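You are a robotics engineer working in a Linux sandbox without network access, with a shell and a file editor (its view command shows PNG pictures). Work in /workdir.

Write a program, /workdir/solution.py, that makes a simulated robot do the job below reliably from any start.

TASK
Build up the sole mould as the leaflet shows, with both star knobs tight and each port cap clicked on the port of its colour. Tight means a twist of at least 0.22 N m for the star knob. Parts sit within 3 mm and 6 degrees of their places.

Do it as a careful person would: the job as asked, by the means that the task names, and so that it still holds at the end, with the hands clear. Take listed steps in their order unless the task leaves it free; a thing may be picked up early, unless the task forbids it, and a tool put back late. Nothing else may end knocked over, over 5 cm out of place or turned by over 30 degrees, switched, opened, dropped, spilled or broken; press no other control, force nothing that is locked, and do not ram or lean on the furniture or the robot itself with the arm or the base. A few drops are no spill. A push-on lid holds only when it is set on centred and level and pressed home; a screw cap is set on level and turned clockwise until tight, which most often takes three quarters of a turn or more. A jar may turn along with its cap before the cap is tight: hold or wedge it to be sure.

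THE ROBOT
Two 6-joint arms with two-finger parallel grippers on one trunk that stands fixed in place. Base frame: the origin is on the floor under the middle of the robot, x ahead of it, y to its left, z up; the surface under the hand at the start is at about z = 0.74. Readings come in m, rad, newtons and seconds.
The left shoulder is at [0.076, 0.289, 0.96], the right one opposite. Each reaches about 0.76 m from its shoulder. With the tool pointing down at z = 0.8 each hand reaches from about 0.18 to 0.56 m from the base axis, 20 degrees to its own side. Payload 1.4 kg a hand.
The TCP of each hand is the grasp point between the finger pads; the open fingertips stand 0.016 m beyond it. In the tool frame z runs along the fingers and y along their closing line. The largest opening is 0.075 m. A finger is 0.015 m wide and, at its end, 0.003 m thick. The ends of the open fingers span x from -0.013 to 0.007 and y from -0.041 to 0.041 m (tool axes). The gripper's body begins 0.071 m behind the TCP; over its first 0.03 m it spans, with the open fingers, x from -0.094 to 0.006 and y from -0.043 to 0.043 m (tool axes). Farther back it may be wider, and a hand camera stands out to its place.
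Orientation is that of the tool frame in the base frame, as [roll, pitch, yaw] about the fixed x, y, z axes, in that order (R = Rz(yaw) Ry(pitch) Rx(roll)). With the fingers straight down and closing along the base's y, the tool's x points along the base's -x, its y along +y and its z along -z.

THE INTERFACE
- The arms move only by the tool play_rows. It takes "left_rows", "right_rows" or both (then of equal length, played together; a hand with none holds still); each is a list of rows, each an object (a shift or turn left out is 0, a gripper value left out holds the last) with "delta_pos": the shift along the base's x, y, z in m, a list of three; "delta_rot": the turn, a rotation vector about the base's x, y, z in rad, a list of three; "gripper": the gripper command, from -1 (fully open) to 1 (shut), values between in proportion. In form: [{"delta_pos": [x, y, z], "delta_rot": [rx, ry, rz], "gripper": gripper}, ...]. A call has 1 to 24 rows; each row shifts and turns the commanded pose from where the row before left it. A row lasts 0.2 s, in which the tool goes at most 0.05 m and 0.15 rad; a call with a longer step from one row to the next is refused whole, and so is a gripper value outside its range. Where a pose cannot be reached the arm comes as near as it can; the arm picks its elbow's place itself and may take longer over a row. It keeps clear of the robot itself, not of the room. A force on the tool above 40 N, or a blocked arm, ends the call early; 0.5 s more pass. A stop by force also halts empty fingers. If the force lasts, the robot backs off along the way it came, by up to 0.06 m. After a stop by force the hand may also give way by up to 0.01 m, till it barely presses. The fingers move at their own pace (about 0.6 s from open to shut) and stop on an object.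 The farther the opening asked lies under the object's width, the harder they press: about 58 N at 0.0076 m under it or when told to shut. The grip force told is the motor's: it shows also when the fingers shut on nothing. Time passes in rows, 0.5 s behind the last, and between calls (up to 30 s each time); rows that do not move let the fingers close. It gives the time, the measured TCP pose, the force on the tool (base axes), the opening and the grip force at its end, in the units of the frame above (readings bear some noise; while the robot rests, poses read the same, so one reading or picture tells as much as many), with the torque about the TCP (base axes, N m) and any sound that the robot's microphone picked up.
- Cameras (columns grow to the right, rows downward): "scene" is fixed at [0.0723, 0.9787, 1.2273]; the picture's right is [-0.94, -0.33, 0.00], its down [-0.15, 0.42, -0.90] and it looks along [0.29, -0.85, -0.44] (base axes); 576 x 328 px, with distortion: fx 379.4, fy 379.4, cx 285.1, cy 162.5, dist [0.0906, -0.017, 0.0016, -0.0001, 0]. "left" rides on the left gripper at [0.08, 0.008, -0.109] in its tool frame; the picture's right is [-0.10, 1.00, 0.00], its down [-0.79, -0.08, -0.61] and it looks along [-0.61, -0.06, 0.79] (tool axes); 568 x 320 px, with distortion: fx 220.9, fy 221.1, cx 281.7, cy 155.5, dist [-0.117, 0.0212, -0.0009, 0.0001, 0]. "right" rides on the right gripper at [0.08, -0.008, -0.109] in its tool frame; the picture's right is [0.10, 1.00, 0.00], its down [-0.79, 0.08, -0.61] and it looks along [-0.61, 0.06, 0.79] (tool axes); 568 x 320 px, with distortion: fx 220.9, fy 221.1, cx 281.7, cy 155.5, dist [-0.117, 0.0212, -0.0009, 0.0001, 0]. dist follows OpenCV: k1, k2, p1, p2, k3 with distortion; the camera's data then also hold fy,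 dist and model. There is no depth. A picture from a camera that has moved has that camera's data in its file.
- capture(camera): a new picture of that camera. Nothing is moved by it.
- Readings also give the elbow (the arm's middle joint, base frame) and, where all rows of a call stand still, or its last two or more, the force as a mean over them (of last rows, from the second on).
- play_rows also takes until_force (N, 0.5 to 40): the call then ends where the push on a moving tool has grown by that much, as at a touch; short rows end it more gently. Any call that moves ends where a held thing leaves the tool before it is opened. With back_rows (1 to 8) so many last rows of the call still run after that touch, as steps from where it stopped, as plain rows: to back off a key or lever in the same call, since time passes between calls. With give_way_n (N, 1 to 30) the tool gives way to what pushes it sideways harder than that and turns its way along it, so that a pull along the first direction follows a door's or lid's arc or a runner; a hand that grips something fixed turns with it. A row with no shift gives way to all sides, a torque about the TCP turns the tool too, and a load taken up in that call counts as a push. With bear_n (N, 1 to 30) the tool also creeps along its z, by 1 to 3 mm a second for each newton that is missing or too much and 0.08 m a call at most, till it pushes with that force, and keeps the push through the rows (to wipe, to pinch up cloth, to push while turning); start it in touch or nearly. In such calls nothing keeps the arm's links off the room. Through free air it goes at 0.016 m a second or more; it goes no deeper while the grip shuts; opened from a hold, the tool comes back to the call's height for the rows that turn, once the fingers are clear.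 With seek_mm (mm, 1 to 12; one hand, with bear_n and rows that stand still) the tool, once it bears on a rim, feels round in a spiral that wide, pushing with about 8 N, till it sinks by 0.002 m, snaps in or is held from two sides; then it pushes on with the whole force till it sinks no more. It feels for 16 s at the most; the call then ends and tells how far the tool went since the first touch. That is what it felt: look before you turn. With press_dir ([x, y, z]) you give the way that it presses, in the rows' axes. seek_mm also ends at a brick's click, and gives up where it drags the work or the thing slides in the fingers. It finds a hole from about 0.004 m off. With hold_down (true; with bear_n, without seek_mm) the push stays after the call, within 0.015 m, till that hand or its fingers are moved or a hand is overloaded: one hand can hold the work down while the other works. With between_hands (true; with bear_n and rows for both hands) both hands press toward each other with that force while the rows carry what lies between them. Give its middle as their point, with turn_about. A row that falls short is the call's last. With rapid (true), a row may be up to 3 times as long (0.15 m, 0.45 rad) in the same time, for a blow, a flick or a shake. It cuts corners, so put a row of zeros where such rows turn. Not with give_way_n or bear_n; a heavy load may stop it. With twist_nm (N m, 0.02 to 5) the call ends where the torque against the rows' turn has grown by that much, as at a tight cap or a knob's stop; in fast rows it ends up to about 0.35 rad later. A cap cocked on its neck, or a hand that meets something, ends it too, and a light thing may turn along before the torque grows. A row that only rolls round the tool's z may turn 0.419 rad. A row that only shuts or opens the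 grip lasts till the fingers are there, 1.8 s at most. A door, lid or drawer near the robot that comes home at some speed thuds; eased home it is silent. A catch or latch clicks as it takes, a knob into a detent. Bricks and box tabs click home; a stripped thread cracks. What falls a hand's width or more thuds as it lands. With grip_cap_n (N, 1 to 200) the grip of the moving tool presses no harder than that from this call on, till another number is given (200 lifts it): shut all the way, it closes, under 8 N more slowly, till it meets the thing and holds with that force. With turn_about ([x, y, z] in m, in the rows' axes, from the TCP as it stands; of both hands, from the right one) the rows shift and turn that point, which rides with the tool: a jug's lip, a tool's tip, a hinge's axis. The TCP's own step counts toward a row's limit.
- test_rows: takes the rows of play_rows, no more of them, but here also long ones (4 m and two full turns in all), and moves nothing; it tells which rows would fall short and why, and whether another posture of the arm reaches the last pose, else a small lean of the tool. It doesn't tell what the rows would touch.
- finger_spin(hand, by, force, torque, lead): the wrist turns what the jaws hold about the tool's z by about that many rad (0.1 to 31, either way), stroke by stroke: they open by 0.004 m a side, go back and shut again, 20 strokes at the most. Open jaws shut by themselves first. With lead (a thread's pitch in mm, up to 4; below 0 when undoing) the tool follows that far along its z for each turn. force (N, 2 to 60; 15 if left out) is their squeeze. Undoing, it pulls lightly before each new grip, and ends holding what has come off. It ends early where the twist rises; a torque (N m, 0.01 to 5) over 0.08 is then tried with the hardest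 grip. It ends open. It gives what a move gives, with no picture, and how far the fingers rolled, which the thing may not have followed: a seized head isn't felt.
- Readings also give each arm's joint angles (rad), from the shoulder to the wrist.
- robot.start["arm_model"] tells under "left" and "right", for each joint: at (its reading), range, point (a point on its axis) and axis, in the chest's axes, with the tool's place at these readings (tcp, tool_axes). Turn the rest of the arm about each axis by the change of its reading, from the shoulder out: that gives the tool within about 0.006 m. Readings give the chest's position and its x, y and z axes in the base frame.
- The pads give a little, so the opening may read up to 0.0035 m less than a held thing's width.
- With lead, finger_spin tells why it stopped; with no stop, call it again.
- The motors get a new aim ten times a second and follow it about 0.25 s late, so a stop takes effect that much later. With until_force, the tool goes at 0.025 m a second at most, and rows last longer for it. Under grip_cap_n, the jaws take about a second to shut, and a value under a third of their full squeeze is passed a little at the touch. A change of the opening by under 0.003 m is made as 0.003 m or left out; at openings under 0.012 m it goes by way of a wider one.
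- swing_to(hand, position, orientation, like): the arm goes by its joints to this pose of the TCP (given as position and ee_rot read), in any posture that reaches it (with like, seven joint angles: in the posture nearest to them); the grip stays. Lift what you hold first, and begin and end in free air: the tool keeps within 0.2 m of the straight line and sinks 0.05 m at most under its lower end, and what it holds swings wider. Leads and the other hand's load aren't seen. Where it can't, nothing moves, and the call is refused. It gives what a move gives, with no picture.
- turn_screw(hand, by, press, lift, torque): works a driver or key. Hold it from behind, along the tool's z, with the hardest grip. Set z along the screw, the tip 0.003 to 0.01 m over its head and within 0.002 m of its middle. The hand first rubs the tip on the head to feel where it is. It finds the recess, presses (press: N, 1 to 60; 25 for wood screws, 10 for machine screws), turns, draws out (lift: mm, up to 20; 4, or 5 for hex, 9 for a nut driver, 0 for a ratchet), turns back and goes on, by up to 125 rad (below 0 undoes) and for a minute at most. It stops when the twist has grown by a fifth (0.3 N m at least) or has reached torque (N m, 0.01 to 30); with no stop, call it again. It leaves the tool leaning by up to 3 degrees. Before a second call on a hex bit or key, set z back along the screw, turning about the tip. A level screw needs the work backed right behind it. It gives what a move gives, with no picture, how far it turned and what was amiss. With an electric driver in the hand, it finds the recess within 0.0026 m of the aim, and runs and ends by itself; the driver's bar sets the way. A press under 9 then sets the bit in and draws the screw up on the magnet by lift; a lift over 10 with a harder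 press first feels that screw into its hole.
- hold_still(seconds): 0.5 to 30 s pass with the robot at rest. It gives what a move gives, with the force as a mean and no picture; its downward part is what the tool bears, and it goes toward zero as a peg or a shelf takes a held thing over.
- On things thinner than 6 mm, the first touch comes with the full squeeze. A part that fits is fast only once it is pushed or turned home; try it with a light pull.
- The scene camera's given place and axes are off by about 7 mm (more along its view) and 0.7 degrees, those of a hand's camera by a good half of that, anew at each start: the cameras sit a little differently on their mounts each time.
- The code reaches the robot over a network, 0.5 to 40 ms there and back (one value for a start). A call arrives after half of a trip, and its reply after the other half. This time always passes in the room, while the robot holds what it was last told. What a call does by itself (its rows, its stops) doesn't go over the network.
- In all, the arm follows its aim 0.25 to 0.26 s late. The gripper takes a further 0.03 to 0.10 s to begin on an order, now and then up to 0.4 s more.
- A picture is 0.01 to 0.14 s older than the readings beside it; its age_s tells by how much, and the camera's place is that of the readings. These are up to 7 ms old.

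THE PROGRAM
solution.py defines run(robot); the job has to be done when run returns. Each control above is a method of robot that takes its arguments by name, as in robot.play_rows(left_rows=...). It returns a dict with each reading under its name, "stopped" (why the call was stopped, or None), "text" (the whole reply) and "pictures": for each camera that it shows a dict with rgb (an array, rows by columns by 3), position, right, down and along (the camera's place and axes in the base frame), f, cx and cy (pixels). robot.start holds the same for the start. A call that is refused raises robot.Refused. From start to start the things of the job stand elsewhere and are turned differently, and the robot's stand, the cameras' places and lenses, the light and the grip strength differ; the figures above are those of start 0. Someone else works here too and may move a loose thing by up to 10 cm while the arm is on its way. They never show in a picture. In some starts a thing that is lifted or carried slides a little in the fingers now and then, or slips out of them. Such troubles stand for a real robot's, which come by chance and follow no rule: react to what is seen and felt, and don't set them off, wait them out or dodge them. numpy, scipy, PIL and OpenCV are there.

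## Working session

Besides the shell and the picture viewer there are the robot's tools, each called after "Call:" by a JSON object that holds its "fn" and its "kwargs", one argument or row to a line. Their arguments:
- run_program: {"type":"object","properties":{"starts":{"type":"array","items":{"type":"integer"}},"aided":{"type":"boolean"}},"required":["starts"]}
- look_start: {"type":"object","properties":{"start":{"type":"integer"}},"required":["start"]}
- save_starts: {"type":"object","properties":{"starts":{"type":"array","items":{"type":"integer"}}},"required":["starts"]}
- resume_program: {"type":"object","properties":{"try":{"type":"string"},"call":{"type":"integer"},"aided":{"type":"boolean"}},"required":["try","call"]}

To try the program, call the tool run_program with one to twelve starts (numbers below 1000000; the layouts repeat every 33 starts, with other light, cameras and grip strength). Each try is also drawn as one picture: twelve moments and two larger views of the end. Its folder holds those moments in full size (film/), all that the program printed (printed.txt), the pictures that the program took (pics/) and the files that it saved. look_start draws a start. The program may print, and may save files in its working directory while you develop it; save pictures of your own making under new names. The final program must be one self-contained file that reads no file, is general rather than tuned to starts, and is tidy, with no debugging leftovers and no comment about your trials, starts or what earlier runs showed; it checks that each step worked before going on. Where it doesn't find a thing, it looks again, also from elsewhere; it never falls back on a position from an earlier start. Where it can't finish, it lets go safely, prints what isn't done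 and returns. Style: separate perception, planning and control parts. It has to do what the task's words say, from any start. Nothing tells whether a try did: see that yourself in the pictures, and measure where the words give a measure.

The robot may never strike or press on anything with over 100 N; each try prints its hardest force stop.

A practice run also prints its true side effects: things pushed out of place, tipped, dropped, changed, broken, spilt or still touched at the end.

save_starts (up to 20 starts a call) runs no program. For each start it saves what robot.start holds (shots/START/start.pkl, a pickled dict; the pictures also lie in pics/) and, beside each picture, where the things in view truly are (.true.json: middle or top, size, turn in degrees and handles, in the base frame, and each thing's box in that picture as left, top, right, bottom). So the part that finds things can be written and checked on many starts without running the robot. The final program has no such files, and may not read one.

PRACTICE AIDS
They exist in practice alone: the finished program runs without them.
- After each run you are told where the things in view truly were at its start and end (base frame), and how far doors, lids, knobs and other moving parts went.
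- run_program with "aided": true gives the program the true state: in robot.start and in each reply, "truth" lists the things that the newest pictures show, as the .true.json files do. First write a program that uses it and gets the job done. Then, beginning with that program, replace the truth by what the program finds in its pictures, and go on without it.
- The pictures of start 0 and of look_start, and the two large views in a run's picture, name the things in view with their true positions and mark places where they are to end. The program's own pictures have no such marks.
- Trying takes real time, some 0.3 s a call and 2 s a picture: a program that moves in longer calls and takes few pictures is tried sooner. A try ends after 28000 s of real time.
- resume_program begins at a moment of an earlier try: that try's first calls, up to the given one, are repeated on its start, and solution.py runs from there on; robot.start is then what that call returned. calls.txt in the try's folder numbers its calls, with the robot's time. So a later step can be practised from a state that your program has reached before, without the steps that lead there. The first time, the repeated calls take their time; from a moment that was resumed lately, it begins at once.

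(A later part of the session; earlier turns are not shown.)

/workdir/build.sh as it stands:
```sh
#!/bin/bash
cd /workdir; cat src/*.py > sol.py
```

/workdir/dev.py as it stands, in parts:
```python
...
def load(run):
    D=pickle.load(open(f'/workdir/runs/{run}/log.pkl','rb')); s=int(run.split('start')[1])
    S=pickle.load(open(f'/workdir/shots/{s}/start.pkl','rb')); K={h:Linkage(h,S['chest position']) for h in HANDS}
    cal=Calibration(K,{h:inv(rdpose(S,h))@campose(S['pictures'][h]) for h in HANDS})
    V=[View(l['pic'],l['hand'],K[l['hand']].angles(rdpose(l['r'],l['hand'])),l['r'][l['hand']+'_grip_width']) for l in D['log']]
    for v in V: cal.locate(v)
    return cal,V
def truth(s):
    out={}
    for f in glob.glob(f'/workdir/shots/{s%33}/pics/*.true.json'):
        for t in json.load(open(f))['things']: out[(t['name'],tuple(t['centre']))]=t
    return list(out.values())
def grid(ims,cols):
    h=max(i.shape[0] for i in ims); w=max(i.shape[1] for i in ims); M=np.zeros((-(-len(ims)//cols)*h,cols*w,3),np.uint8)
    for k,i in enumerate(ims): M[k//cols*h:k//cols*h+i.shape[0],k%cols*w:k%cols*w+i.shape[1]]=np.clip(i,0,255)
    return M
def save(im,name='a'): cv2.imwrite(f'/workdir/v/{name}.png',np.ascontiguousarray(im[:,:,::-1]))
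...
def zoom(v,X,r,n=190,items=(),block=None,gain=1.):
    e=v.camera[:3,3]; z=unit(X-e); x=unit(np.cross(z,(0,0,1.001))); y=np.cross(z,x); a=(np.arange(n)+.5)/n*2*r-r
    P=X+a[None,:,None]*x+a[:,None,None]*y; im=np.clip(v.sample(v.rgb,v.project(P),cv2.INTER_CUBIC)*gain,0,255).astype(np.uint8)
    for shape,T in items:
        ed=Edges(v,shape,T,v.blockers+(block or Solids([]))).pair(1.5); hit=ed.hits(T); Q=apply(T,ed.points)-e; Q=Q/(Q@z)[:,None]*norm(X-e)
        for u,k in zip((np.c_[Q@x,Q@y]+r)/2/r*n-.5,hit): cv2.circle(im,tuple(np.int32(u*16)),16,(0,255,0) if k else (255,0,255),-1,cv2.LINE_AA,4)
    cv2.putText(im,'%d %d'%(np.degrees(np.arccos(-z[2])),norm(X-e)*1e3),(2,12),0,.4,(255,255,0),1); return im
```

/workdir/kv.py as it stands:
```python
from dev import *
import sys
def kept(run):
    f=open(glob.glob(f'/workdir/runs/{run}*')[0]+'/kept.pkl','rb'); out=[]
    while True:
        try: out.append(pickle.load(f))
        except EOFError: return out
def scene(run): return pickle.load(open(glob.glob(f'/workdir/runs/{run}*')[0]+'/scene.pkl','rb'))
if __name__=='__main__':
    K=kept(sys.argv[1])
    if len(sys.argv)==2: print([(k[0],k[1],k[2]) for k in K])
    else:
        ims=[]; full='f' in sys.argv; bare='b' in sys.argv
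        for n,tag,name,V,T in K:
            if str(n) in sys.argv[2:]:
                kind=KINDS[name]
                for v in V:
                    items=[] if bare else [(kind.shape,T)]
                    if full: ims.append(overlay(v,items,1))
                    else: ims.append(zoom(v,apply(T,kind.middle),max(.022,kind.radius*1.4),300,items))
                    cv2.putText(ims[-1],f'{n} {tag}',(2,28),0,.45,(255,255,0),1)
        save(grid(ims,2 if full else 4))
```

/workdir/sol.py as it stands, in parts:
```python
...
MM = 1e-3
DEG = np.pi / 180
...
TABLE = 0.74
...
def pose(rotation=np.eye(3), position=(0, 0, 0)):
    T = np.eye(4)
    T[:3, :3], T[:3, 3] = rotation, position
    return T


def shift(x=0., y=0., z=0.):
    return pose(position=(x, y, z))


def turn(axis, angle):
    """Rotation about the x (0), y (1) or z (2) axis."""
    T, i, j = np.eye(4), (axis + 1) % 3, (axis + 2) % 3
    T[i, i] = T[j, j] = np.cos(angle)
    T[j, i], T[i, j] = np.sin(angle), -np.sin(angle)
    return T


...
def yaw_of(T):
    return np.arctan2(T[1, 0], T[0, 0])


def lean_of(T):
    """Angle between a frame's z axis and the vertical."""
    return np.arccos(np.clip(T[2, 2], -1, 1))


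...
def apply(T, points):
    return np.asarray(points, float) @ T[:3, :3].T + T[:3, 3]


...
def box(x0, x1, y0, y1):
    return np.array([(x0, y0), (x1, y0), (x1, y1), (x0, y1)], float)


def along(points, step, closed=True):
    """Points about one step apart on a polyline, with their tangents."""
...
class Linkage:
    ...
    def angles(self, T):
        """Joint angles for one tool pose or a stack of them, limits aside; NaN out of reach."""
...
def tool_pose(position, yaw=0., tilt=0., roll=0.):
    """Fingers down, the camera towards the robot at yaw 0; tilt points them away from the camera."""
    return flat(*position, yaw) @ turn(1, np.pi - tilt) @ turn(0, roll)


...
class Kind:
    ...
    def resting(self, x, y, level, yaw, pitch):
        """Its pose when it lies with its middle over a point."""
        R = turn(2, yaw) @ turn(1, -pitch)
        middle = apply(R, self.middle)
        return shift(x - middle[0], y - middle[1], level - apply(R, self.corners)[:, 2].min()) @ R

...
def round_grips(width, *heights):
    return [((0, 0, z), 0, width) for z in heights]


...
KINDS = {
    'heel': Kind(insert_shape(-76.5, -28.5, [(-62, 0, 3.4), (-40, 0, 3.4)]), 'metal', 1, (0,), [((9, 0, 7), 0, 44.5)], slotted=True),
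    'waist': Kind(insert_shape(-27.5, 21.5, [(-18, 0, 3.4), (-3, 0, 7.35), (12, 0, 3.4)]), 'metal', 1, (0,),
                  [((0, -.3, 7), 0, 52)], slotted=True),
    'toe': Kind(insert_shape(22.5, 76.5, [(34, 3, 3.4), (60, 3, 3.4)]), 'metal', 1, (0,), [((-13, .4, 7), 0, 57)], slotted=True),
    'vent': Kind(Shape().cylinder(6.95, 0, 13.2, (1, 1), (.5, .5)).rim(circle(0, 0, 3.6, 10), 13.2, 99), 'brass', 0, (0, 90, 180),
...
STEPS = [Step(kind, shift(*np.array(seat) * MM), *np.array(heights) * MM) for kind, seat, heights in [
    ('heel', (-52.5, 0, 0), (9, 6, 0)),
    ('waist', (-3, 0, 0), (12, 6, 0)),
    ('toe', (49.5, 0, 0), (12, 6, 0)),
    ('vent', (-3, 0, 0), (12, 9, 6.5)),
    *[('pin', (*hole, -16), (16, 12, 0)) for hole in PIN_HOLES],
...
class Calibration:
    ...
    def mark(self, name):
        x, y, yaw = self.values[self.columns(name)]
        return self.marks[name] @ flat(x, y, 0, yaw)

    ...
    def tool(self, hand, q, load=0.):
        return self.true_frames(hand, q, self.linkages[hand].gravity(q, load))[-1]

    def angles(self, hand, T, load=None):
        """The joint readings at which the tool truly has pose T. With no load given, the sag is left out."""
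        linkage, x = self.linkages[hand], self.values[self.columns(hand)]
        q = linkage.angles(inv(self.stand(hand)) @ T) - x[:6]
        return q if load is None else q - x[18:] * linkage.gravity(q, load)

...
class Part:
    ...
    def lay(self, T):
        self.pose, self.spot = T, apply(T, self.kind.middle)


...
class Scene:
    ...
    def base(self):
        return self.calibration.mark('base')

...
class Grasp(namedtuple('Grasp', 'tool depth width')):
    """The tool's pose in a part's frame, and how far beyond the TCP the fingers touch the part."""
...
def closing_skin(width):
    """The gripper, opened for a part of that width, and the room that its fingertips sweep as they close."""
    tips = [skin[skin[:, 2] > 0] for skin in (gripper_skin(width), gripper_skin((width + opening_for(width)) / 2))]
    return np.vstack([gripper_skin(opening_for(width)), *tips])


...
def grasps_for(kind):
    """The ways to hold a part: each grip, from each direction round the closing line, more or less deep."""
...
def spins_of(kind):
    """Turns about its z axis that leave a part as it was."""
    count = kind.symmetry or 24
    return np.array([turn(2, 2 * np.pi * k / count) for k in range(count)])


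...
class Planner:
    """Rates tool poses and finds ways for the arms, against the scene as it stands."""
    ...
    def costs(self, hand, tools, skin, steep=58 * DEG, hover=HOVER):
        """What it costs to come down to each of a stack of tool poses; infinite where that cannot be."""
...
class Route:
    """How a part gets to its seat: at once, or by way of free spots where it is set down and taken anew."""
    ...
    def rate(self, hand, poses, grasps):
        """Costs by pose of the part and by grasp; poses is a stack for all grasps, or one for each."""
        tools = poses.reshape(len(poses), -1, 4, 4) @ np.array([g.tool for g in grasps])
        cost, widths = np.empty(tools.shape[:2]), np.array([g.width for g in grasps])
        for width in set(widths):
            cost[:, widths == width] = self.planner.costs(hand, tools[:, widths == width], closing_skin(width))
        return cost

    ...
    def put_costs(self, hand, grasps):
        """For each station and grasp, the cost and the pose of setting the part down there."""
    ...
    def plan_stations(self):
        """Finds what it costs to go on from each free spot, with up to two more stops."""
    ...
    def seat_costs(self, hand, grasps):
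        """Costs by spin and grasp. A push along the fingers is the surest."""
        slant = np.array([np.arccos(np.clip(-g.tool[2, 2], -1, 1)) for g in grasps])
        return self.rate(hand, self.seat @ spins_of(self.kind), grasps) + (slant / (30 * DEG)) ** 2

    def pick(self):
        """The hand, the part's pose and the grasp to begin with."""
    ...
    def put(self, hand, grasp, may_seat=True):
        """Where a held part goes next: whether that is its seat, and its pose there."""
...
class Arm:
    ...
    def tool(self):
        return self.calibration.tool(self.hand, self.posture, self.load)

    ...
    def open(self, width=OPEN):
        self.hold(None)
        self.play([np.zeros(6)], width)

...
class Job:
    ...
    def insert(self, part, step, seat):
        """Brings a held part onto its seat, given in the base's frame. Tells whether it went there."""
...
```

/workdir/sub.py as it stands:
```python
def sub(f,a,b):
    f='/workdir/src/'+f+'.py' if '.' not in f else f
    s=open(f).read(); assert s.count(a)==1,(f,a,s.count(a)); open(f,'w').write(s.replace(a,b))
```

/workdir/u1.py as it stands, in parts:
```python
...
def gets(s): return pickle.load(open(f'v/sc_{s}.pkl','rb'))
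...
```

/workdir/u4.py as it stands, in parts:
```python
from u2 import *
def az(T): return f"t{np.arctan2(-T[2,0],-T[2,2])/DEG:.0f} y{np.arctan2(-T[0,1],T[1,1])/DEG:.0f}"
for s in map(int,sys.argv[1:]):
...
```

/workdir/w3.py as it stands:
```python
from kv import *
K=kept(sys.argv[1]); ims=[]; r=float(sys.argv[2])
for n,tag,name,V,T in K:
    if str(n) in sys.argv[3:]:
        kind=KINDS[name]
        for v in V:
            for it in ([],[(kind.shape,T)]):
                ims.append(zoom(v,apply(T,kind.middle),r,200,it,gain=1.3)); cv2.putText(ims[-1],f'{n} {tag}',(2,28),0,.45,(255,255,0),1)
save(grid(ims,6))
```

```bash
cd /workdir; awk -F'[][]' '$2>=360 && $2<=465' runs/021_start1/log.txt | cut -c1-130; grep -v " None F" runs/021_start1/texts.txt | cut -c1-420 | head; grep -o "| .*" runs/021_start1/texts.txt | sed 's/[0-9.-]\+/N/g' | sort | uniq -c | sort -rn | head -20 | cut -c1-400
```

```text
[360]   inspect pin ['0.87', '0.89'] paint 0.98 ends 0.0 lean 0 [ 0.7  0.5 -0. ]
[360] pin left cost 4.4 tilt 38 depth 3
[362]   before 0.91 paint 0.95 [-0.3  0.8 -0.1  0.1 -0.1  0. ]
[367]   at grasp [ 0.3 -0.5  1.7  0.  -0.   0. ]
[368]   width 0.009 0.01
[370]   in hand 0.94 p0.59 e0.0 [ 1.7  0.7 -5.4  1.5 -7.2 -0.3] base None
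[373]   in hand 0.75 p0.57 e0.0 [-0.1 -0.1 -0.2 -0.   0.5  0. ] base [ 0.2  0.   0.1 -0.1  0.1  0. ]
[375]   in hand 0.69 p0.56 e0.0 [ 0.5 -0.   0.2 -0.2  0.5  0.5] base [-0.1 -0.1  0.1 -0.   0.  -0. ]
[379]   over seat [ 0.6  1.   2.9  0.2 -0.1  0. ]
[380]     lower 0 N [ 1.5  1.  16.6  0.2 -0.3  0.1] -1.8
[381]     lower 0 N [ 1.6  0.9 16.6  0.1 -0.5  0. ] -2.5
[382]     lower 3 N [ 1.4  0.8 16.1  0.2 -0.5 -0.1] -5.1
[383]     lower 6 N [ 1.1  0.6 15.5  0.  -0.5 -0.1] -8.0
[386]   in hand 0.81 p0.55 e0.0 [-0.3 -0.   0.  -0.  -1.   0. ] base [ 0.1 -0.6  0.5 -0.   0.1 -0. ]
[389]   over seat [-0.2  0.2  2.5  0.2  0.   0.1]
[390]     lower 0 N [ 0.8 -0.1 15.7 -0.1 -0.3  0.1] -1.5
[391]     lower 0 N [ 1.4 -0.3 15.2 -0.1 -0.4 -0. ] -2.4
[392]     lower 3 N [ 1.4 -0.5 14.5 -0.2 -0.5 -0.5] -4.7
[393]     lower 6 N [-0.7 -0.1  7.7 -0.4 -0.2  0.2] -5.7
[394]     lower 6 N [-0.6 -0.2  7.2 -0.4 -0.3  0.2] -8.3
[395]     lower 9 N [-0.7 -0.6  6.6 -0.5 -0.3 -0.1] -11.1
[396]     lower 12 N [-1.1 -0.6  6.3 -0.5 -0.3 -0.1] -14.1
[397]     lower 15 N [-1.2 -1.   5.4 -0.3 -0.1  0. ] -17.3
[400]   in hand 0.76 p0.57 e0.0 [ 0.  -0.1  0.  -0.1 -0.2  0.2] base [-0.1 -0.3  0.3 -0.1  0.   0. ]
[404]   over seat [-1.4 -0.7 -0.6 -0.1  0.3  0. ]
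[405]     lower 0 N [-0.7 -1.3 11.6 -0.1  0.2 -0.1] -1.5
[406]     lower 0 N [-1.2 -0.2  8.7 -0.1  0.  -0. ] -1.5
[407]     lower 0 N [-1.2 -0.1  8.3 -0.1  0.  -0. ] -2.5
[408]     lower 3 N [-1.2 -0.4  7.8 -0.1  0.  -0.1] -5.4
[409]     lower 6 N [-1.4 -0.8  7.3 -0.1  0.  -0.2] -8.3
[410]     lower 9 N [-1.7 -1.   6.8 -0.2  0.1 -0. ] -11.6
[411]     lower 12 N [-2.2 -1.3  6.1 -0.2  0.  -0.1] -14.2
[412]     lower 15 N [-2.3 -1.3  5.1 -0.2  0.2  0. ] -17.4
[413]     lower 15 N [-2.3 -1.3  5.  -0.2  0.2  0. ] -17.8
[416]   in hand 0.65 p0.94 e0.0 [-12.    0.5 -14.   -1.5   1.8  -3.2] base [-1.  -0.9  1.6 -0.   0.2 -0.1]
[420]   over seat [ 2.8  1.6  5.7  0.5 -0.9 -0.1]
[421]     lower 0 N [ 3.1  0.3 21.4  0.7 -0.4 -0.2] -2.7
[422]     lower 3 N [ 2.5  1.4 19.9  0.7 -0.3  0.1] -5.2
[423]     lower 3 N [ 2.7  1.4 20.   0.7 -0.3  0.2] -6.0
[424]     lower 6 N [ 2.3  0.8 18.4  0.7 -0.3  0.1] -8.1
[425]     lower 6 N [ 2.3  1.1 18.2  0.8 -0.3  0.1] -8.7
[428]   in hand 0.53 p0.94 e0.0 [-0.  -0.1 -0.2 -0.   0.1  0.1] base [-0.8 -0.3  0.3 -0.3  0.2  0. ]
[432]   over seat [ 0.2 -0.3  4.5 -0.2  0.3  0.1]
[433]     lower 0 N [ 0.3 -0.3 19.9 -0.1 -0.1 -0.3] -2.5
[434]     lower 3 N [ 0.3 -1.1 19.1 -0.4  0.  -0.4] -5.6
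[435]     lower 6 N [ 0.1 -1.3 18.  -0.3  0.  -0.5] -8.4
[436]     lower 6 N [ 0.1 -1.3 17.7 -0.3  0.  -0.5] -8.7
[439]   in hand 0.69 p0.82 e0.0 [-1.7 -0.5  3.3  0.7 -3.5  0.5] base [-0.3  0.3  0.3 -0.1  0.1 -0. ]
[443]   over seat [ 0.8  3.3  0.8  0.2 -0.1  0.5]
[444]     lower 0 N [ 1.   1.6 16.6  0.2 -0.1  0.2] -2.9
[445]     lower 3 N [ 1.1  1.5 16.3  0.1 -0.5  0. ] -5.4
[446]     lower 6 N [ 0.7  1.3 15.6  0.1 -0.4 -0. ] -8.2
[449]   in hand 0.31 p0.80 e0.0 [-0.1  0.1 -0.  -0.1 -0.1  0.1] base [-0.8 -2.   0.4 -0.1  0.2 -0.1]
[453]   over seat [-13.  -15.6  16.9  -3.1   2.4  -1.1]
[454]     lower 0 N [-1.7 -5.7 32.7 -0.9  0.5 -1. ] -3.2
[455]     lower 3 N [-1.7 -5.7 31.7 -1.   0.8 -0.9] -6.6
[456]     lower 6 N [-1.6 -5.9 31.6 -1.   0.6 -0.9] -9.6
[459]   in hand 0.50 p0.84 e0.0 [ 0.2  0.1  0.2 -0.1 -0.1  0.2] base [ 0.5  0.8 -0.7  0.  -0.1  0.1]
[463]   over seat [ 2.4 -0.1 14.6  0.3 -0.2 -0.6]
[464]     lower 0 N [ 2.6  0.2 30.4  0.2 -0.2 -0.3] -3.2
[465]     lower 3 N [ 3.   0.1 30.   0.1 -0.  -0.3] -6.6
475 play_rows [('left_rows', 1)] stopped in row 1 (left hand): the arm was blocked; the commanded pose is now the measured one F[-0.9, -0.1, 3.1] M[0.01, 0.1, -0.01] w0.0087 | stops so far: 1 stopped in row 1 (left hand): the arm was blocked; the commanded pose is now the measured one
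509 play_rows [('left_rows', 4)] stopped in row 4 (left hand): the arm was blocked; the commanded pose is now the measured one F[1.1, -0.6, 2.9] M[0.09, 0.08, -0.03] w0.0087 | stops so far: 2 stopped in row 4 (left hand): the arm was blocked; the commanded pose is now the measured one
527 play_rows [('left_rows', 1)] stopped in row 1 (left hand): the force on the tool passed its limit at 42 N (the readings are from after the stop); the commanded pose is now the measured one F[-0.3, 0.0, 2.2] M[0.07, 0.1, -0.03] w0.0087 | stops so far: 3, the hardest at 42 N stopped in row 1 (left hand): the force on the tool passed its limit at 42 N (the readings are from after the stop); the commanded pose is now
    364 | 
     52 | stops so far: N, the hardest at N N
     45 | stops so far: N
      2 | stops so far: N stopped in row N (left hand): the arm was blocked; the commanded pose is now the measured one
      1 | stops so far: N, the hardest at N N stopped in row N (left hand): the force on the tool passed its limit at N N (the readings are from after the stop); the commanded pose is now the measured one
```

```bash
cd /workdir; export OMP_NUM_THREADS=1 OPENBLAS_NUM_THREADS=1; python w3.py 021_start1 0.045 352 370 373 375 400 416 428 449 459
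```

```text
(no output)
```

View /workdir/v/a.png

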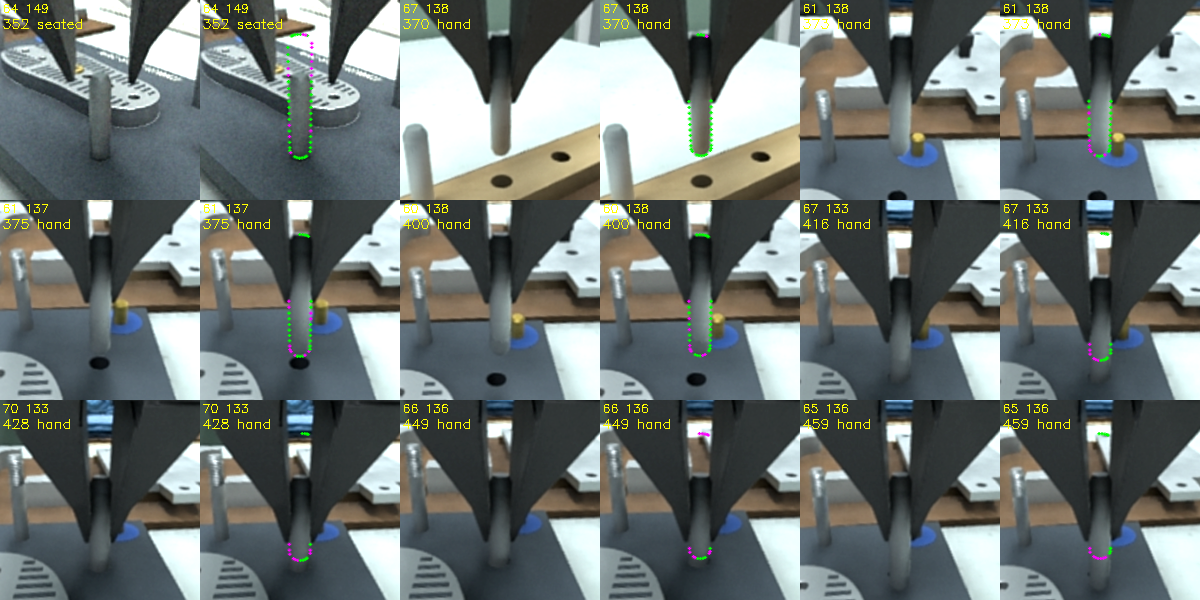

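```bash
cd /workdir; export OMP_NUM_THREADS=1 OPENBLAS_NUM_THREADS=1; cat > /tmp/t.py <<'EOF'
import sys; sys.path.insert(0,'/workdir')
from kv import *
from collections import Counter
for s in range(33):
    t=truth(s); c=Counter(x['name'] for x in t)
    need={'star knob':2,'clamp collar':2,'guide pin':4,'red port cap':1,'blue port cap':1,'mould parts board':1,'mould plate board':1,'mould leaflet':1,'outer side ring':1,'inner side ring':1,'core plate':1,'sprue bush':1,'vent plug':1}
    print(s,[k for k,v in need.items() if c[k]<v],end='; ')
print()
for x in truth(26): print({k:v for k,v in x.items() if k!='box'})
sc=scene('021_start0'); print([(n,sc.calibration.mark(n)[:3,3]*1e3,yaw_of(sc.calibration.mark(n))/DEG) for n in LANDMARKS], sc.leaflet[:3,3]*1e3,yaw_of(sc.leaflet)/DEG, sc.table)
for p in sc.parts: p.kind=KINDS[p.name]
p=[p for p in sc.parts if p.name=='collar'][1]; pl=Planner(sc,p)
g=[g for g in grasps_for(p.kind) if g.tool[2,2]<-.999 and g.depth>.012][0]
for a in range(0,360,45):
    T=p.pose@turn(2,a*DEG)@g.tool; P=apply(T,closing_skin(g.width)); c=P[:,2]-pl.near.at(P); print(a,sc.calibration.angles('right',T)*100,c.min()*1e3,closing_skin(g.width)[c.argmin()]*1e3,lean_of(p.pose)/DEG)
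EOF
python /tmp/t.py
```

```text
0 ['star knob', 'red port cap', 'blue port cap', 'mould parts board', 'mould plate board', 'mould leaflet']; 1 ['star knob', 'red port cap', 'blue port cap', 'mould parts board', 'mould plate board', 'mould leaflet']; 2 ['star knob', 'red port cap', 'blue port cap', 'mould parts board', 'mould plate board', 'mould leaflet']; 3 ['star knob', 'red port cap', 'blue port cap', 'mould parts board', 'mould plate board', 'mould leaflet']; 4 ['red port cap', 'blue port cap', 'mould parts board', 'mould plate board', 'mould leaflet', 'outer side ring']; 5 ['star knob', 'red port cap', 'blue port cap', 'mould parts board', 'mould plate board', 'mould leaflet']; 6 ['star knob', 'red port cap', 'blue port cap', 'mould parts board', 'mould plate board', 'mould leaflet']; 7 ['star knob', 'red port cap', 'blue port cap', 'mould parts board', 'mould plate board', 'mould leaflet']; 8 ['star knob', 'red port cap', 'blue port cap', 'mould parts board', 'mould plate board', 'mould leaflet']; 9 ['star knob', 'red port cap', 'blue port cap', 'mould parts board', 'mould plate board', 'mould leaflet']; 10 ['star knob', 'red port cap', 'blue port cap', 'mould parts board', 'mould plate board', 'mould leaflet']; 11 ['star knob', 'red port cap', 'blue port cap', 'mould parts board', 'mould plate board', 'mould leaflet']; 12 ['red port cap', 'blue port cap', 'mould parts board', 'mould plate board', 'mould leaflet', 'sprue bush']; 13 ['star knob', 'red port cap', 'blue port cap', 'mould parts board', 'mould plate board', 'mould leaflet']; 14 ['star knob', 'red port cap', 'blue port cap', 'mould parts board', 'mould plate board', 'mould leaflet']; 15 ['star knob', 'red port cap', 'blue port cap', 'mould parts board', 'mould plate board', 'mould leaflet']; 16 ['star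 knob', 'red port cap', 'blue port cap', 'mould parts board', 'mould plate board', 'mould leaflet']; 17 ['star knob', 'red port cap', 'blue port cap', 'mould parts board', 'mould plate board', 'mould leaflet']; 18 ['star knob', 'red port cap', 'blue port cap', 'mould parts board', 'mould plate board', 'mould leaflet']; 19 ['star knob', 'red port cap', 'blue port cap', 'mould parts board', 'mould plate board', 'mould leaflet']; 20 ['star knob', 'red port cap', 'blue port cap', 'mould parts board', 'mould plate board', 'mould leaflet']; 21 ['star knob', 'red port cap', 'blue port cap', 'mould parts board', 'mould plate board', 'mould leaflet']; 22 ['star knob', 'red port cap', 'blue port cap', 'mould parts board', 'mould plate board', 'mould leaflet']; 23 ['star knob', 'red port cap', 'blue port cap', 'mould parts board', 'mould plate board', 'mould leaflet']; 24 ['star knob', 'red port cap', 'blue port cap', 'mould parts board', 'mould plate board', 'mould leaflet']; 25 ['star knob', 'red port cap', 'blue port cap', 'mould parts board', 'mould plate board', 'mould leaflet']; 26 ['star knob', 'red port cap', 'blue port cap', 'mould parts board', 'mould plate board', 'mould leaflet']; 27 ['star knob', 'red port cap', 'blue port cap', 'mould parts board', 'mould plate board', 'mould leaflet']; 28 ['star knob', 'red port cap', 'blue port cap', 'mould parts board', 'mould plate board', 'mould leaflet']; 29 ['star knob', 'red port cap', 'blue port cap', 'mould parts board', 'mould plate board', 'mould leaflet']; 30 ['star knob', 'red port cap', 'blue port cap', 'mould parts board', 'mould plate board', 'mould leaflet']; 31 ['star knob', 'red port cap', 'blue port cap', 'mould parts board', 'mould plate board', 'mould leaflet']; 32 ['star knob', 'red port cap', 'blue port cap',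 'mould parts board', 'mould plate board', 'mould leaflet']; 
{'name': 'mould base', 'centre': [0.437, 0.218, 0.775], 'size': [0.27, 0.15, 0.07], 'yaw': -165.0, 'tilt': 0, 'foot_top_z': [0.74, 0.81]}
{'name': 'outer side ring', 'centre': [0.305, 0.534, 0.76], 'size': [0.19, 0.055, 0.024], 'yaw': 86.0, 'tilt': 0, 'foot_top_z': [0.748, 0.772]}
{'name': 'inner side ring', 'centre': [0.432, 0.521, 0.76], 'size': [0.19, 0.055, 0.024], 'yaw': -91.0, 'tilt': 0, 'foot_top_z': [0.748, 0.772]}
{'name': 'core plate', 'centre': [0.539, 0.518, 0.774], 'size': [0.254, 0.11, 0.043], 'yaw': -91.0, 'tilt': 0, 'foot_top_z': [0.753, 0.796]}
{'name': 'heel insert', 'centre': [0.358, -0.029, 0.754], 'size': [0.047, 0.046, 0.012], 'yaw': -28.0, 'tilt': 0, 'foot_top_z': [0.748, 0.76]}
{'name': 'waist insert', 'centre': [0.362, -0.1, 0.754], 'size': [0.049, 0.057, 0.012], 'yaw': -90.0, 'tilt': 0, 'foot_top_z': [0.748, 0.76]}
{'name': 'toe insert', 'centre': [0.362, -0.183, 0.754], 'size': [0.053, 0.058, 0.012], 'yaw': -90.0, 'tilt': 0, 'foot_top_z': [0.748, 0.76]}
{'name': 'vent plug', 'centre': [0.415, 0.01, 0.755], 'size': [0.014, 0.014, 0.014], 'yaw': -158.0, 'tilt': 0, 'foot_top_z': [0.748, 0.761]}
{'name': 'guide pin', 'centre': [0.565, 0.0, 0.777], 'size': [0.01, 0.01, 0.058], 'yaw': -90.0, 'tilt': 0, 'foot_top_z': [0.748, 0.806]}
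{'name': 'guide pin', 'centre': [0.565, -0.042, 0.777], 'size': [0.01, 0.01, 0.058], 'yaw': -90.0, 'tilt': 0, 'foot_top_z': [0.748, 0.806]}
{'name': 'guide pin', 'centre': [0.565, -0.084, 0.777], 'size': [0.01, 0.01, 0.058], 'yaw': -90.0, 'tilt': 0, 'foot_top_z': [0.748, 0.806]}
{'name': 'guide pin', 'centre': [0.565, -0.126, 0.777], 'size': [0.01, 0.01, 0.058], 'yaw': -90.0, 'tilt': 0, 'foot_top_z': [0.748, 0.806]}
{'name': 'sprue bush', 'centre': [0.649, -0.135, 0.751], 'size': [0.024, 0.024, 0.022], 'yaw': 16.0, 'tilt': 180, 'foot_top_z': [0.74, 0.761]}
{'name': 'clamp collar', 'centre': [0.447, -0.082, 0.752], 'size': [0.024, 0.024, 0.008], 'yaw': 124.0, 'tilt': 0, 'foot_top_z': [0.748, 0.756]}
{'name': 'clamp collar', 'centre': [0.43, -0.183, 0.752], 'size': [0.024, 0.024, 0.008], 'yaw': 94.0, 'tilt': 0, 'foot_top_z': [0.748, 0.756]}
{'name': 'star knob', 'centre': [0.486, 0.053, 0.757], 'size': [0.034, 0.034, 0.025], 'yaw': -3.0, 'tilt': 90, 'foot_top_z': [0.735, 0.779]}
[('base', array([411.5, 164.9, 762. ]), np.float64(20.196469552643038)), ('parts board', array([ 400.3, -143.8,  748. ]), np.float64(1.1865089055316187)), ('plates board', array([384. , 436.4, 748. ]), np.float64(0.21402868736590808))] [612. 244. 740.] -4.0 [[-1.   0.   0.2]
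 [-1.  -0.   0.2]
 [-1.  -0.   0.2]
 [-1.  -0.   0.2]
 [-0.   1.  -0.8]
 [-0.   1.  -0.8]
 [-0.  -1.  -0.5]
 [ 0.   1.  -0.8]
 [ 0.  -1.  -0.5]
 [ 0.2 -1.  -0.6]
 [ 1.  -0.  -0.8]]
0 [19.4  nan  nan  nan -3.1 13.9] 2.356097437086091 [ 6.5 23.8 15.7] 0.020117205127671317
45 [ 25.4   nan   nan   nan  -3.2 -58.7] -5.648344013983508 [ 6.5 23.8 15.7] 0.020117205127671317
90 [  29.3  146.4   32.1  137.1   -3.3 -133.2] -5.648283101118201 [-4.4 22.7 15.7] 0.020117205127671317
135 [  28.9  114.3   96.9  104.5   -3.2 -212.2] -5.645970039367065 [-4.4 22.7 15.7] 0.020117205127671317
180 [  23.5  104.   117.3   94.3   -3.1 -296.2] 2.356893439191321 [ -4.4 -22.7  15.7] 0.020117205127671317
225 [ 16.5 106.5 112.5  96.7  -3.  246.6] -5.647601317147033 [ -4.4 -22.7  15.7] 0.020117205127671317
270 [ 12.8 122.   81.6 112.1  -2.9 164.4] -5.648802455450519 [  6.5 -23.8  15.7] 0.020117205127671317
315 [14.3  nan  nan  nan -3.  87.3] -5.646800189826329 [  6.5 -23.8  15.7] 0.020117205127671317
```

```bash
cd /workdir; ls runs/021_start0/film runs/021_start4/film; python - <<'EOF'
import cv2,glob,numpy as np
fs=sorted(glob.glob('/workdir/runs/021_start0/film/*'))
print([cv2.imread(f).shape for f in fs][:14])
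EOF
```

```text
runs/021_start0/film:
00_0s.png
01_38s.png
02_104s.png
03_135s.png
04_187s.png
05_253s.png
06_335s.png
07_434s.png
08_581s.png
09_648s.png
10_726s.png
11_807s.png

runs/021_start4/film:
00_0s.png
01_6s.png
02_11s.png
03_17s.png
04_23s.png
05_29s.png
06_29s.png
07_35s.png
08_40s.png
09_46s.png
10_82s.png
11_85s.png
[(400, 640, 3), (400, 640, 3), (400, 640, 3), (400, 640, 3), (400, 640, 3), (400, 640, 3), (400, 640, 3), (400, 640, 3), (400, 640, 3), (400, 640, 3), (400, 640, 3), (400, 640, 3)]
```

View /workdir/runs/021_start0/film.png

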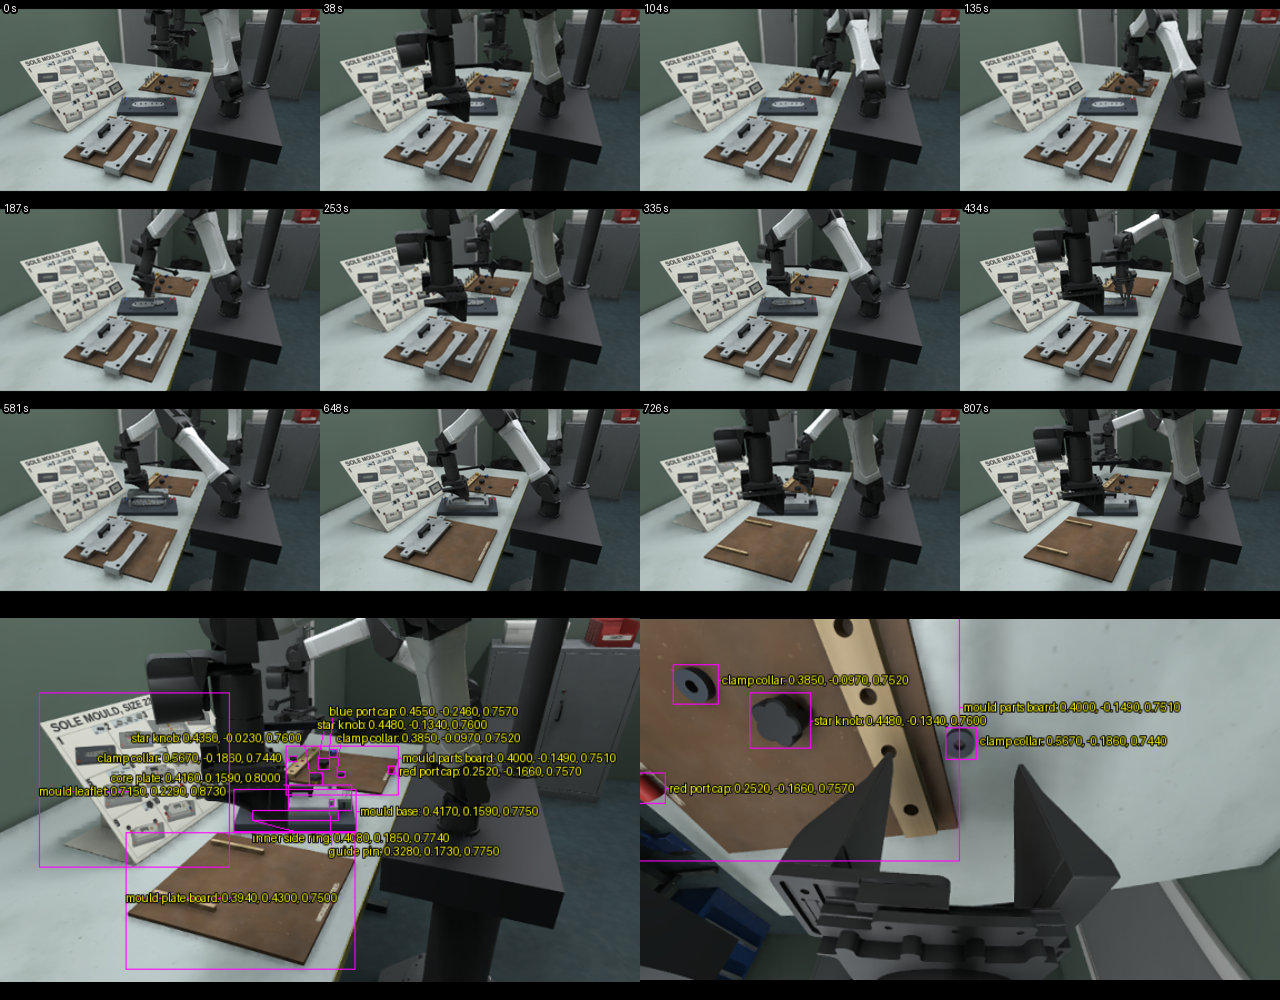

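```bash
cd /workdir; export OMP_NUM_THREADS=1 OPENBLAS_NUM_THREADS=1; cat > /tmp/e1.py <<'EOF'
import sys; sys.path.insert(0,'/workdir')
from sub import sub
sub('b_robot',"PALM = box(-94, 8, -55, 55), -105, -66","PALM = box(-94, 8, -50, 50), -105, -66")
sub('b_robot',"for y in np.linspace(-55, 55, 10)]","for y in np.linspace(-45, 45, 9)]")
sub('b_robot',"along(box(-100, 14, -58, 58), 16)[0] for z in (-85, -105)]","np.vstack([body, along(body, 16)[0]]) for z in (-85, -105)]")
sub('b_robot',"""    points = []
    for z in (15.7""","""    points, body = [], box(-97, 10, -46, 46)
    for z in (15.7""")
sub('c_mould',"'metal', 1, (0,), [((9, 0, 7), 0, 44.5)], slotted=True),","'metal', 1, (0,),\n                 [((9, 0, 7), 0, 44.5), ((.7, -1, 7), 90, 46.5)], slotted=True),")
sub('c_mould',"[((0, -.3, 7), 0, 52)], slotted=True),","[((0, -.3, 7), 0, 52), ((0, 0, 7), 90, 49)], slotted=True),")
sub('c_mould',"'metal', 1, (0,), [((-13, .4, 7), 0, 57)], slotted=True),","'metal', 1, (0,),\n                [((-13, .4, 7), 0, 57), ((-.6, 4, 7), 90, 52.8)], slotted=True),")
sub('c_mould',"round_grips(24, 5), leeway=30)","round_grips(24, 5, 6), leeway=30)")
sub('f_planning','''class Grasp(namedtuple('Grasp', 'tool depth width')):
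    """The tool's pose in a part's frame, and how far beyond the TCP the fingers touch the part."""

    @property
    def contact(self):
        return self.tool @ shift(z=self.depth)
''','''class Grasp(namedtuple('Grasp', 'tool touch width')):
    """The tool's pose in a part's frame, and where in the tool frame the fingers touch the part."""

    @property
    def contact(self):
        return self.tool @ shift(*self.touch)
''')
sub('f_planning',"return (self.depth / (16 * MM)) ** 2","return (self.touch[2] / (16 * MM)) ** 2 + abs(self.touch[0]) / (6 * MM)")
sub('f_planning',"""        for angle, depth in itertools.product(np.arange(-reach, reach + 1, 7.5), (3, 8, 11, 13)):
            tool = grip @ turn(2, side) @ tool_pose((0, 0, 0), 0, angle * DEG) @ shift(z=-depth * MM)
""","""        for angle, touch in itertools.product(np.arange(-reach, reach + 1, 7.5), TOUCHES[:None if thin else 4]):
            tool = grip @ turn(2, side) @ tool_pose((0, 0, 0), 0, angle * DEG) @ shift(*-touch)
""")
sub('f_planning',"Grasp(tool, depth * MM, width)","Grasp(tool, touch, width)")
sub('f_planning',"""    reach = 180 if len(kind.rests) > 1 else 45
""","""    reach, thin = 180 if len(kind.rests) > 1 else 45, np.ptp(kind.corners, axis=0).min() < 14 * MM
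""")
sub('f_planning',"""CLUTTER = TABLE + 38 * MM       # a part that has not been found may reach this high
""","""CLUTTER = TABLE + 38 * MM       # a part that has not been found may reach this high
TOUCHES = np.array([(0, 0, 3), (0, 0, 8), (0, 0, 11), (0, 0, 13), (3, 0, 13)]) * MM
""")
sub('f_planning',"""        seat = self.seat_costs(hand, [grasp])[:, 0] + (0 if may_seat else np.inf)
        if self.stations is None and not np.isfinite(seat.min()):
            self.plan_stations()
        if self.stations is not None:
            self.leans = {}
            cost, poses = self.put_costs(hand, [grasp])
""","""        seat = self.seat_costs(hand, [grasp], SLACKS)[:, 0] + (0 if may_seat else np.inf)
        if self.stations is None and not np.isfinite(seat.min()):
            self.plan_stations()
        if self.stations is not None:
            self.leans = {}
            cost, poses = self.put_costs(hand, [grasp], SLACKS)
""")
sub('f_planning',"""    def rate(self, hand, poses, grasps):
        \"\"\"Costs by pose of the part and by grasp; poses is a stack for all grasps, or one for each.\"\"\"
""","""    def rate(self, hand, poses, grasps, slacks=(0,)):
        \"\"\"Costs by pose of the part and by grasp; poses is a stack for all grasps, or one for each.

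        At a price, the tool may stay higher by one of the slacks.
        \"\"\"
""")
sub('f_planning',"""            cost[:, widths == width] = self.planner.costs(hand, tools[:, widths == width], closing_skin(width))
""","""            cost[:, widths == width] = np.min([self.planner.costs(hand, shift(z=slack) @ tools[:, widths == width], closing_skin(width))
                                               + slack / (2 * MM) for slack in slacks], 0)
""")
sub('f_planning',"def put_costs(self, hand, grasps):","def put_costs(self, hand, grasps, slacks=(0,)):")
sub('f_planning',"cost = self.rate(hand, options, grasps) +","cost = self.rate(hand, options, grasps, slacks) +")
sub('f_planning',"def seat_costs(self, hand, grasps):","def seat_costs(self, hand, grasps, slacks=(0,)):")
sub('f_planning',"return self.rate(hand, self.seat @ spins_of(self.kind), grasps) +","return self.rate(hand, self.seat @ spins_of(self.kind), grasps, slacks) +")
sub('f_planning',"TOUCHES = ","SLACKS = np.array([0, 2, 4, 8]) * MM\nTOUCHES = ")
sub('h_job',"shift(z=part.grasp.depth)","shift(*part.grasp.touch)")
sub('h_job',"depth {grasp.depth * 1e3:.0f}","touch {grasp.touch * 1e3}")
EOF
python /tmp/e1.py; ./build.sh; cat > rt.py <<'EOF'
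"""offline routes from a snapshot: rt.py RUN[:call]…"""
from kv import *
def az(T): return f"t{np.arctan2(-T[2,0],-T[2,2])/DEG:.0f}"
def snapscene(run,n=None):
    d=glob.glob(f'/workdir/runs/{run}')[0]
    f=f'{d}/snap{n}.pkl' if n else sorted(glob.glob(d+'/snap*.pkl'),key=lambda f:int(f.split('snap')[1][:-4]))[0]
    sc=pickle.load(open(f,'rb'))['scene']
    for p in sc.parts: p.kind=KINDS[p.name]; p.grasp=None
    return sc
def choose(sc,step):
    parts=[p for p in sc.parts if p.name==step.kind and p.seat is None]
    seats=sorted([s for s in STEPS if s.kind==step.kind][-len(parts):],key=lambda s:(sc.base@s.seat)[1,3])
    parts.sort(key=lambda p:0 if p.spot is None else p.spot[1])
    return next(p for p,o in zip(parts,seats) if o is step)
def routes(sc,verbose=False):
    out=[]
    for st in STEPS:
        p=choose(sc,st); line=''; t=time.time(); first=None; sp=p.spot; ln=None if p.pose is None else round(lean_of(p.pose)/DEG)
        if p.pose is None: out.append(st.kind+' MISSING'); p.seat=st.seat; continue
        try:
            for leg in range(4):
                r=Route(Planner(sc,p),p,sc.base@shift(z=st.release)@st.seat); h,T,g=r.pick(); seat,P=r.put(h,g); first=first or r.total
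                line+=f" | {h[0]} {r.total:.1f} d{g.touch[2]*1e3:.0f} {az(T@g.tool)} -> {'SEAT' if seat else (P[:2,3]*1e3).round()} {az(P@g.tool)}"
                if seat: break
                pit=min((0,90,180),key=lambda a:abs(a*DEG-lean_of(P))); m=apply(P,p.kind.middle)
                p.lay(p.kind.resting(m[0],m[1],apply(P,p.kind.corners)[:,2].min(),np.arctan2(-P[1,2],-P[0,2]) if pit==90 else yaw_of(P),pit*DEG))
        except Trouble as e: line+=' TROUBLE '+str(e); first=99
        p.seat=st.seat
        if verbose or first>6.5: out.append(f'{st.kind} {(sp*1e3).round()} lean {ln} {time.time()-t:.0f}s'+line)
    return out
if __name__=='__main__':
    for a in sys.argv[1:]:
        if a=='v': continue
        if a.isdigit():
            from u2 import gets
            sc=gets(int(a))[0]
            for p in sc.parts:
                p.kind=KINDS[p.name]; p.spot=None
                if p.pose is not None: p.lay(p.pose)
        else: sc=snapscene(a)
        print(a,(sc.base[:2,3]*1e3).round(),round(yaw_of(sc.base)/DEG),*routes(sc,'v' in sys.argv),sep='\n   ',flush=True)
EOF
(python rt.py 021_start0 021_start1 021_start3 021_start4 2 5 6 > /tmp/a.txt 2>&1 &  python rt.py 15 17 18 23 26 29 31 32 > /tmp/b.txt 2>&1; wait); cat /tmp/a.txt /tmp/b.txt | grep -v '^   -\?[0-9\[]'
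```

```text
021_start0
   red cap [ 255. -164.  757.] lean 90 1s | r 6.9 d11 t-38 -> [345. -40.] t34 | l 0.0 d3 t0 -> SEAT t0
   blue cap [ 460. -243.  756.] lean 90 1s | r 7.4 d11 t-30 -> [346. -40.] t42 | l 0.7 d3 t15 -> SEAT t15
021_start1
   red cap [ 478. -145.  757.] lean 90 1s | r 6.7 d11 t-37 -> [375.   0.] t34 | l 0.2 d3 t7 -> SEAT t7
   blue cap [ 656. -154.  757.] lean 90 1s | r 6.8 d13 t37 -> [377.   3.] t-34 | l 0.0 d3 t0 -> SEAT t0
021_start3
   red cap [ 464. -156.  757.] lean 90 1s | r 6.7 d13 t37 -> [346.   4.] t-34 | l 0.0 d3 t0 -> SEAT t0
   blue cap [ 615. -141.  749.] lean 90 1s TROUBLE no way to take the blue cap to its seat
021_start4
   red cap [342. -43. 757.] lean 90 1s | l 6.7 d11 t-30 -> [346.   0.] t42 | l 0.0 d3 t0 -> SEAT t0
   blue cap [370. -83. 756.] lean 90 1s | l 6.7 d13 t53 -> SEAT t-38
2
   red cap [ 387. -195.  756.] lean 90 1s | r 7.6 d11 t-30 -> [345. -40.] t42 | l 0.8 d13 t7 -> SEAT t7
5
   plate MISSING
   blue cap [ 506. -194.  757.] lean 90 1s | r 7.7 d11 t-15 -> [346. -40.] t57 | l 0.0 d3 t0 -> SEAT t0
6
   vent [469.  42. 744.] lean 1 1s | l 7.7 d13 t38 -> SEAT t38
   plate [583. 518. 774.] lean 0 0s TROUBLE no way to take the plate to its seat
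   sprue [ 572. -188.  760.] lean 90 0s | r 7.2 d11 t45 -> [369.   1.] t-37 | l 0.5 d11 t0 -> SEAT t0
   red cap [ 657. -149.  755.] lean 90 1s TROUBLE no way to take the red cap to its seat
   blue cap [ 522. -148.  756.] lean 90 1s TROUBLE no way to take the blue cap to its seat
15
   sprue [ 622. -251.  752.] lean 90 0s TROUBLE no way to take the sprue to its seat
   red cap [ 443. -243.  757.] lean 90 1s | r 6.8 d13 t38 -> [367. -88.] t-34 | l 0.0 d3 t0 -> SEAT t0
   blue cap [ 524. -242.  757.] lean 90 1s | r 6.8 d13 t38 -> [367. -88.] t-34 | r 0.0 d3 t0 -> SEAT t0
17
   pin [ 602. -103.  777.] lean 0 1s | r 7.6 d3 t30 -> [350.  30.] t30 | l 0.1 d3 t0 -> SEAT t0
   sprue [ 665. -254.  752.] lean 90 0s | r 7.3 d11 t45 -> [349.  31.] t-37 | l 0.6 d11 t0 -> SEAT t0
   knob [540. -11. 761.] lean 93 0s TROUBLE no way to take the knob to its seat
18
   blue cap [ 484. -241.  757.] lean 90 1s TROUBLE no way to take the blue cap to its seat
23
   vent [378. -45. 746.] lean 180 3s | l 15.5 d13 t-22 -> [345. -17.] t46 | r 7.8 d13 t-30 -> [346. -20.] t38 | l 1.0 d13 t0 -> SEAT t0
   red cap [ 593. -203.  749.] lean 90 1s TROUBLE no way to take the red cap to its seat
   blue cap [ 474. -257.  756.] lean 90 1s TROUBLE no way to take the blue cap to its seat
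26
   sprue [ 648. -130.  752.] lean 180 1s TROUBLE no way to take the sprue to its seat
   knob [484.  55. 757.] lean 90 0s TROUBLE no way to take the knob to its seat
   red cap [ 505. -132.  757.] lean 90 1s | r 6.8 d13 t37 -> [346.   4.] t-34 | l 0.0 d3 t0 -> SEAT t0
   blue cap [ 459. -130.  757.] lean 90 1s | r 7.5 d11 t-23 -> [346.   0.] t50 | l 0.4 d8 t7 -> SEAT t7
29
   red cap [ 316. -245.  757.] lean 90 1s TROUBLE no way to take the red cap to its seat
   blue cap [ 196. -244.  757.] lean 90 1s TROUBLE no way to take the blue cap to its seat
31
   heel MISSING
   plate [587. 588. 774.] lean 0 0s TROUBLE no way to take the plate to its seat
   collar [660. -30. 744.] lean 0 1s | r 10.6 d13 t45 -> [368.   0.] t30 | l 2.3 d13 t-15 -> SEAT t-15
   red cap [459. -51. 756.] lean 90 1s | l 9.5 d13 t30 -> [366.  -1.] t-42 | l 2.7 d8 t30 -> SEAT t30
   blue cap [463. -97. 756.] lean 90 1s | r 6.8 d13 t30 -> [367.   3.] t-42 | l 0.0 d3 t0 -> SEAT t0
32
   red cap [ 481. -248.  756.] lean 90 1s | r 7.0 d13 t30 -> [347. -37.] t-42 | l 0.2 d3 t-7 -> SEAT t-7
```

```bash
cd /workdir; export OMP_NUM_THREADS=1 OPENBLAS_NUM_THREADS=1; cat > /tmp/t.py <<'EOF'
import sys; sys.path.insert(0,'/workdir')
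from kv import *
K=kept('021_start0'); ims=[]
for n,tag,name,V,T in K:
    if name=='plate' and tag in('inspect','before','seated'):
        for v in V:
            ims.append(zoom(v,apply(T,(-.009,0,.025)),.05,300,[],gain=2.2))
save(grid(ims,4))
EOF
python /tmp/t.py
```

```text
(no output)
```

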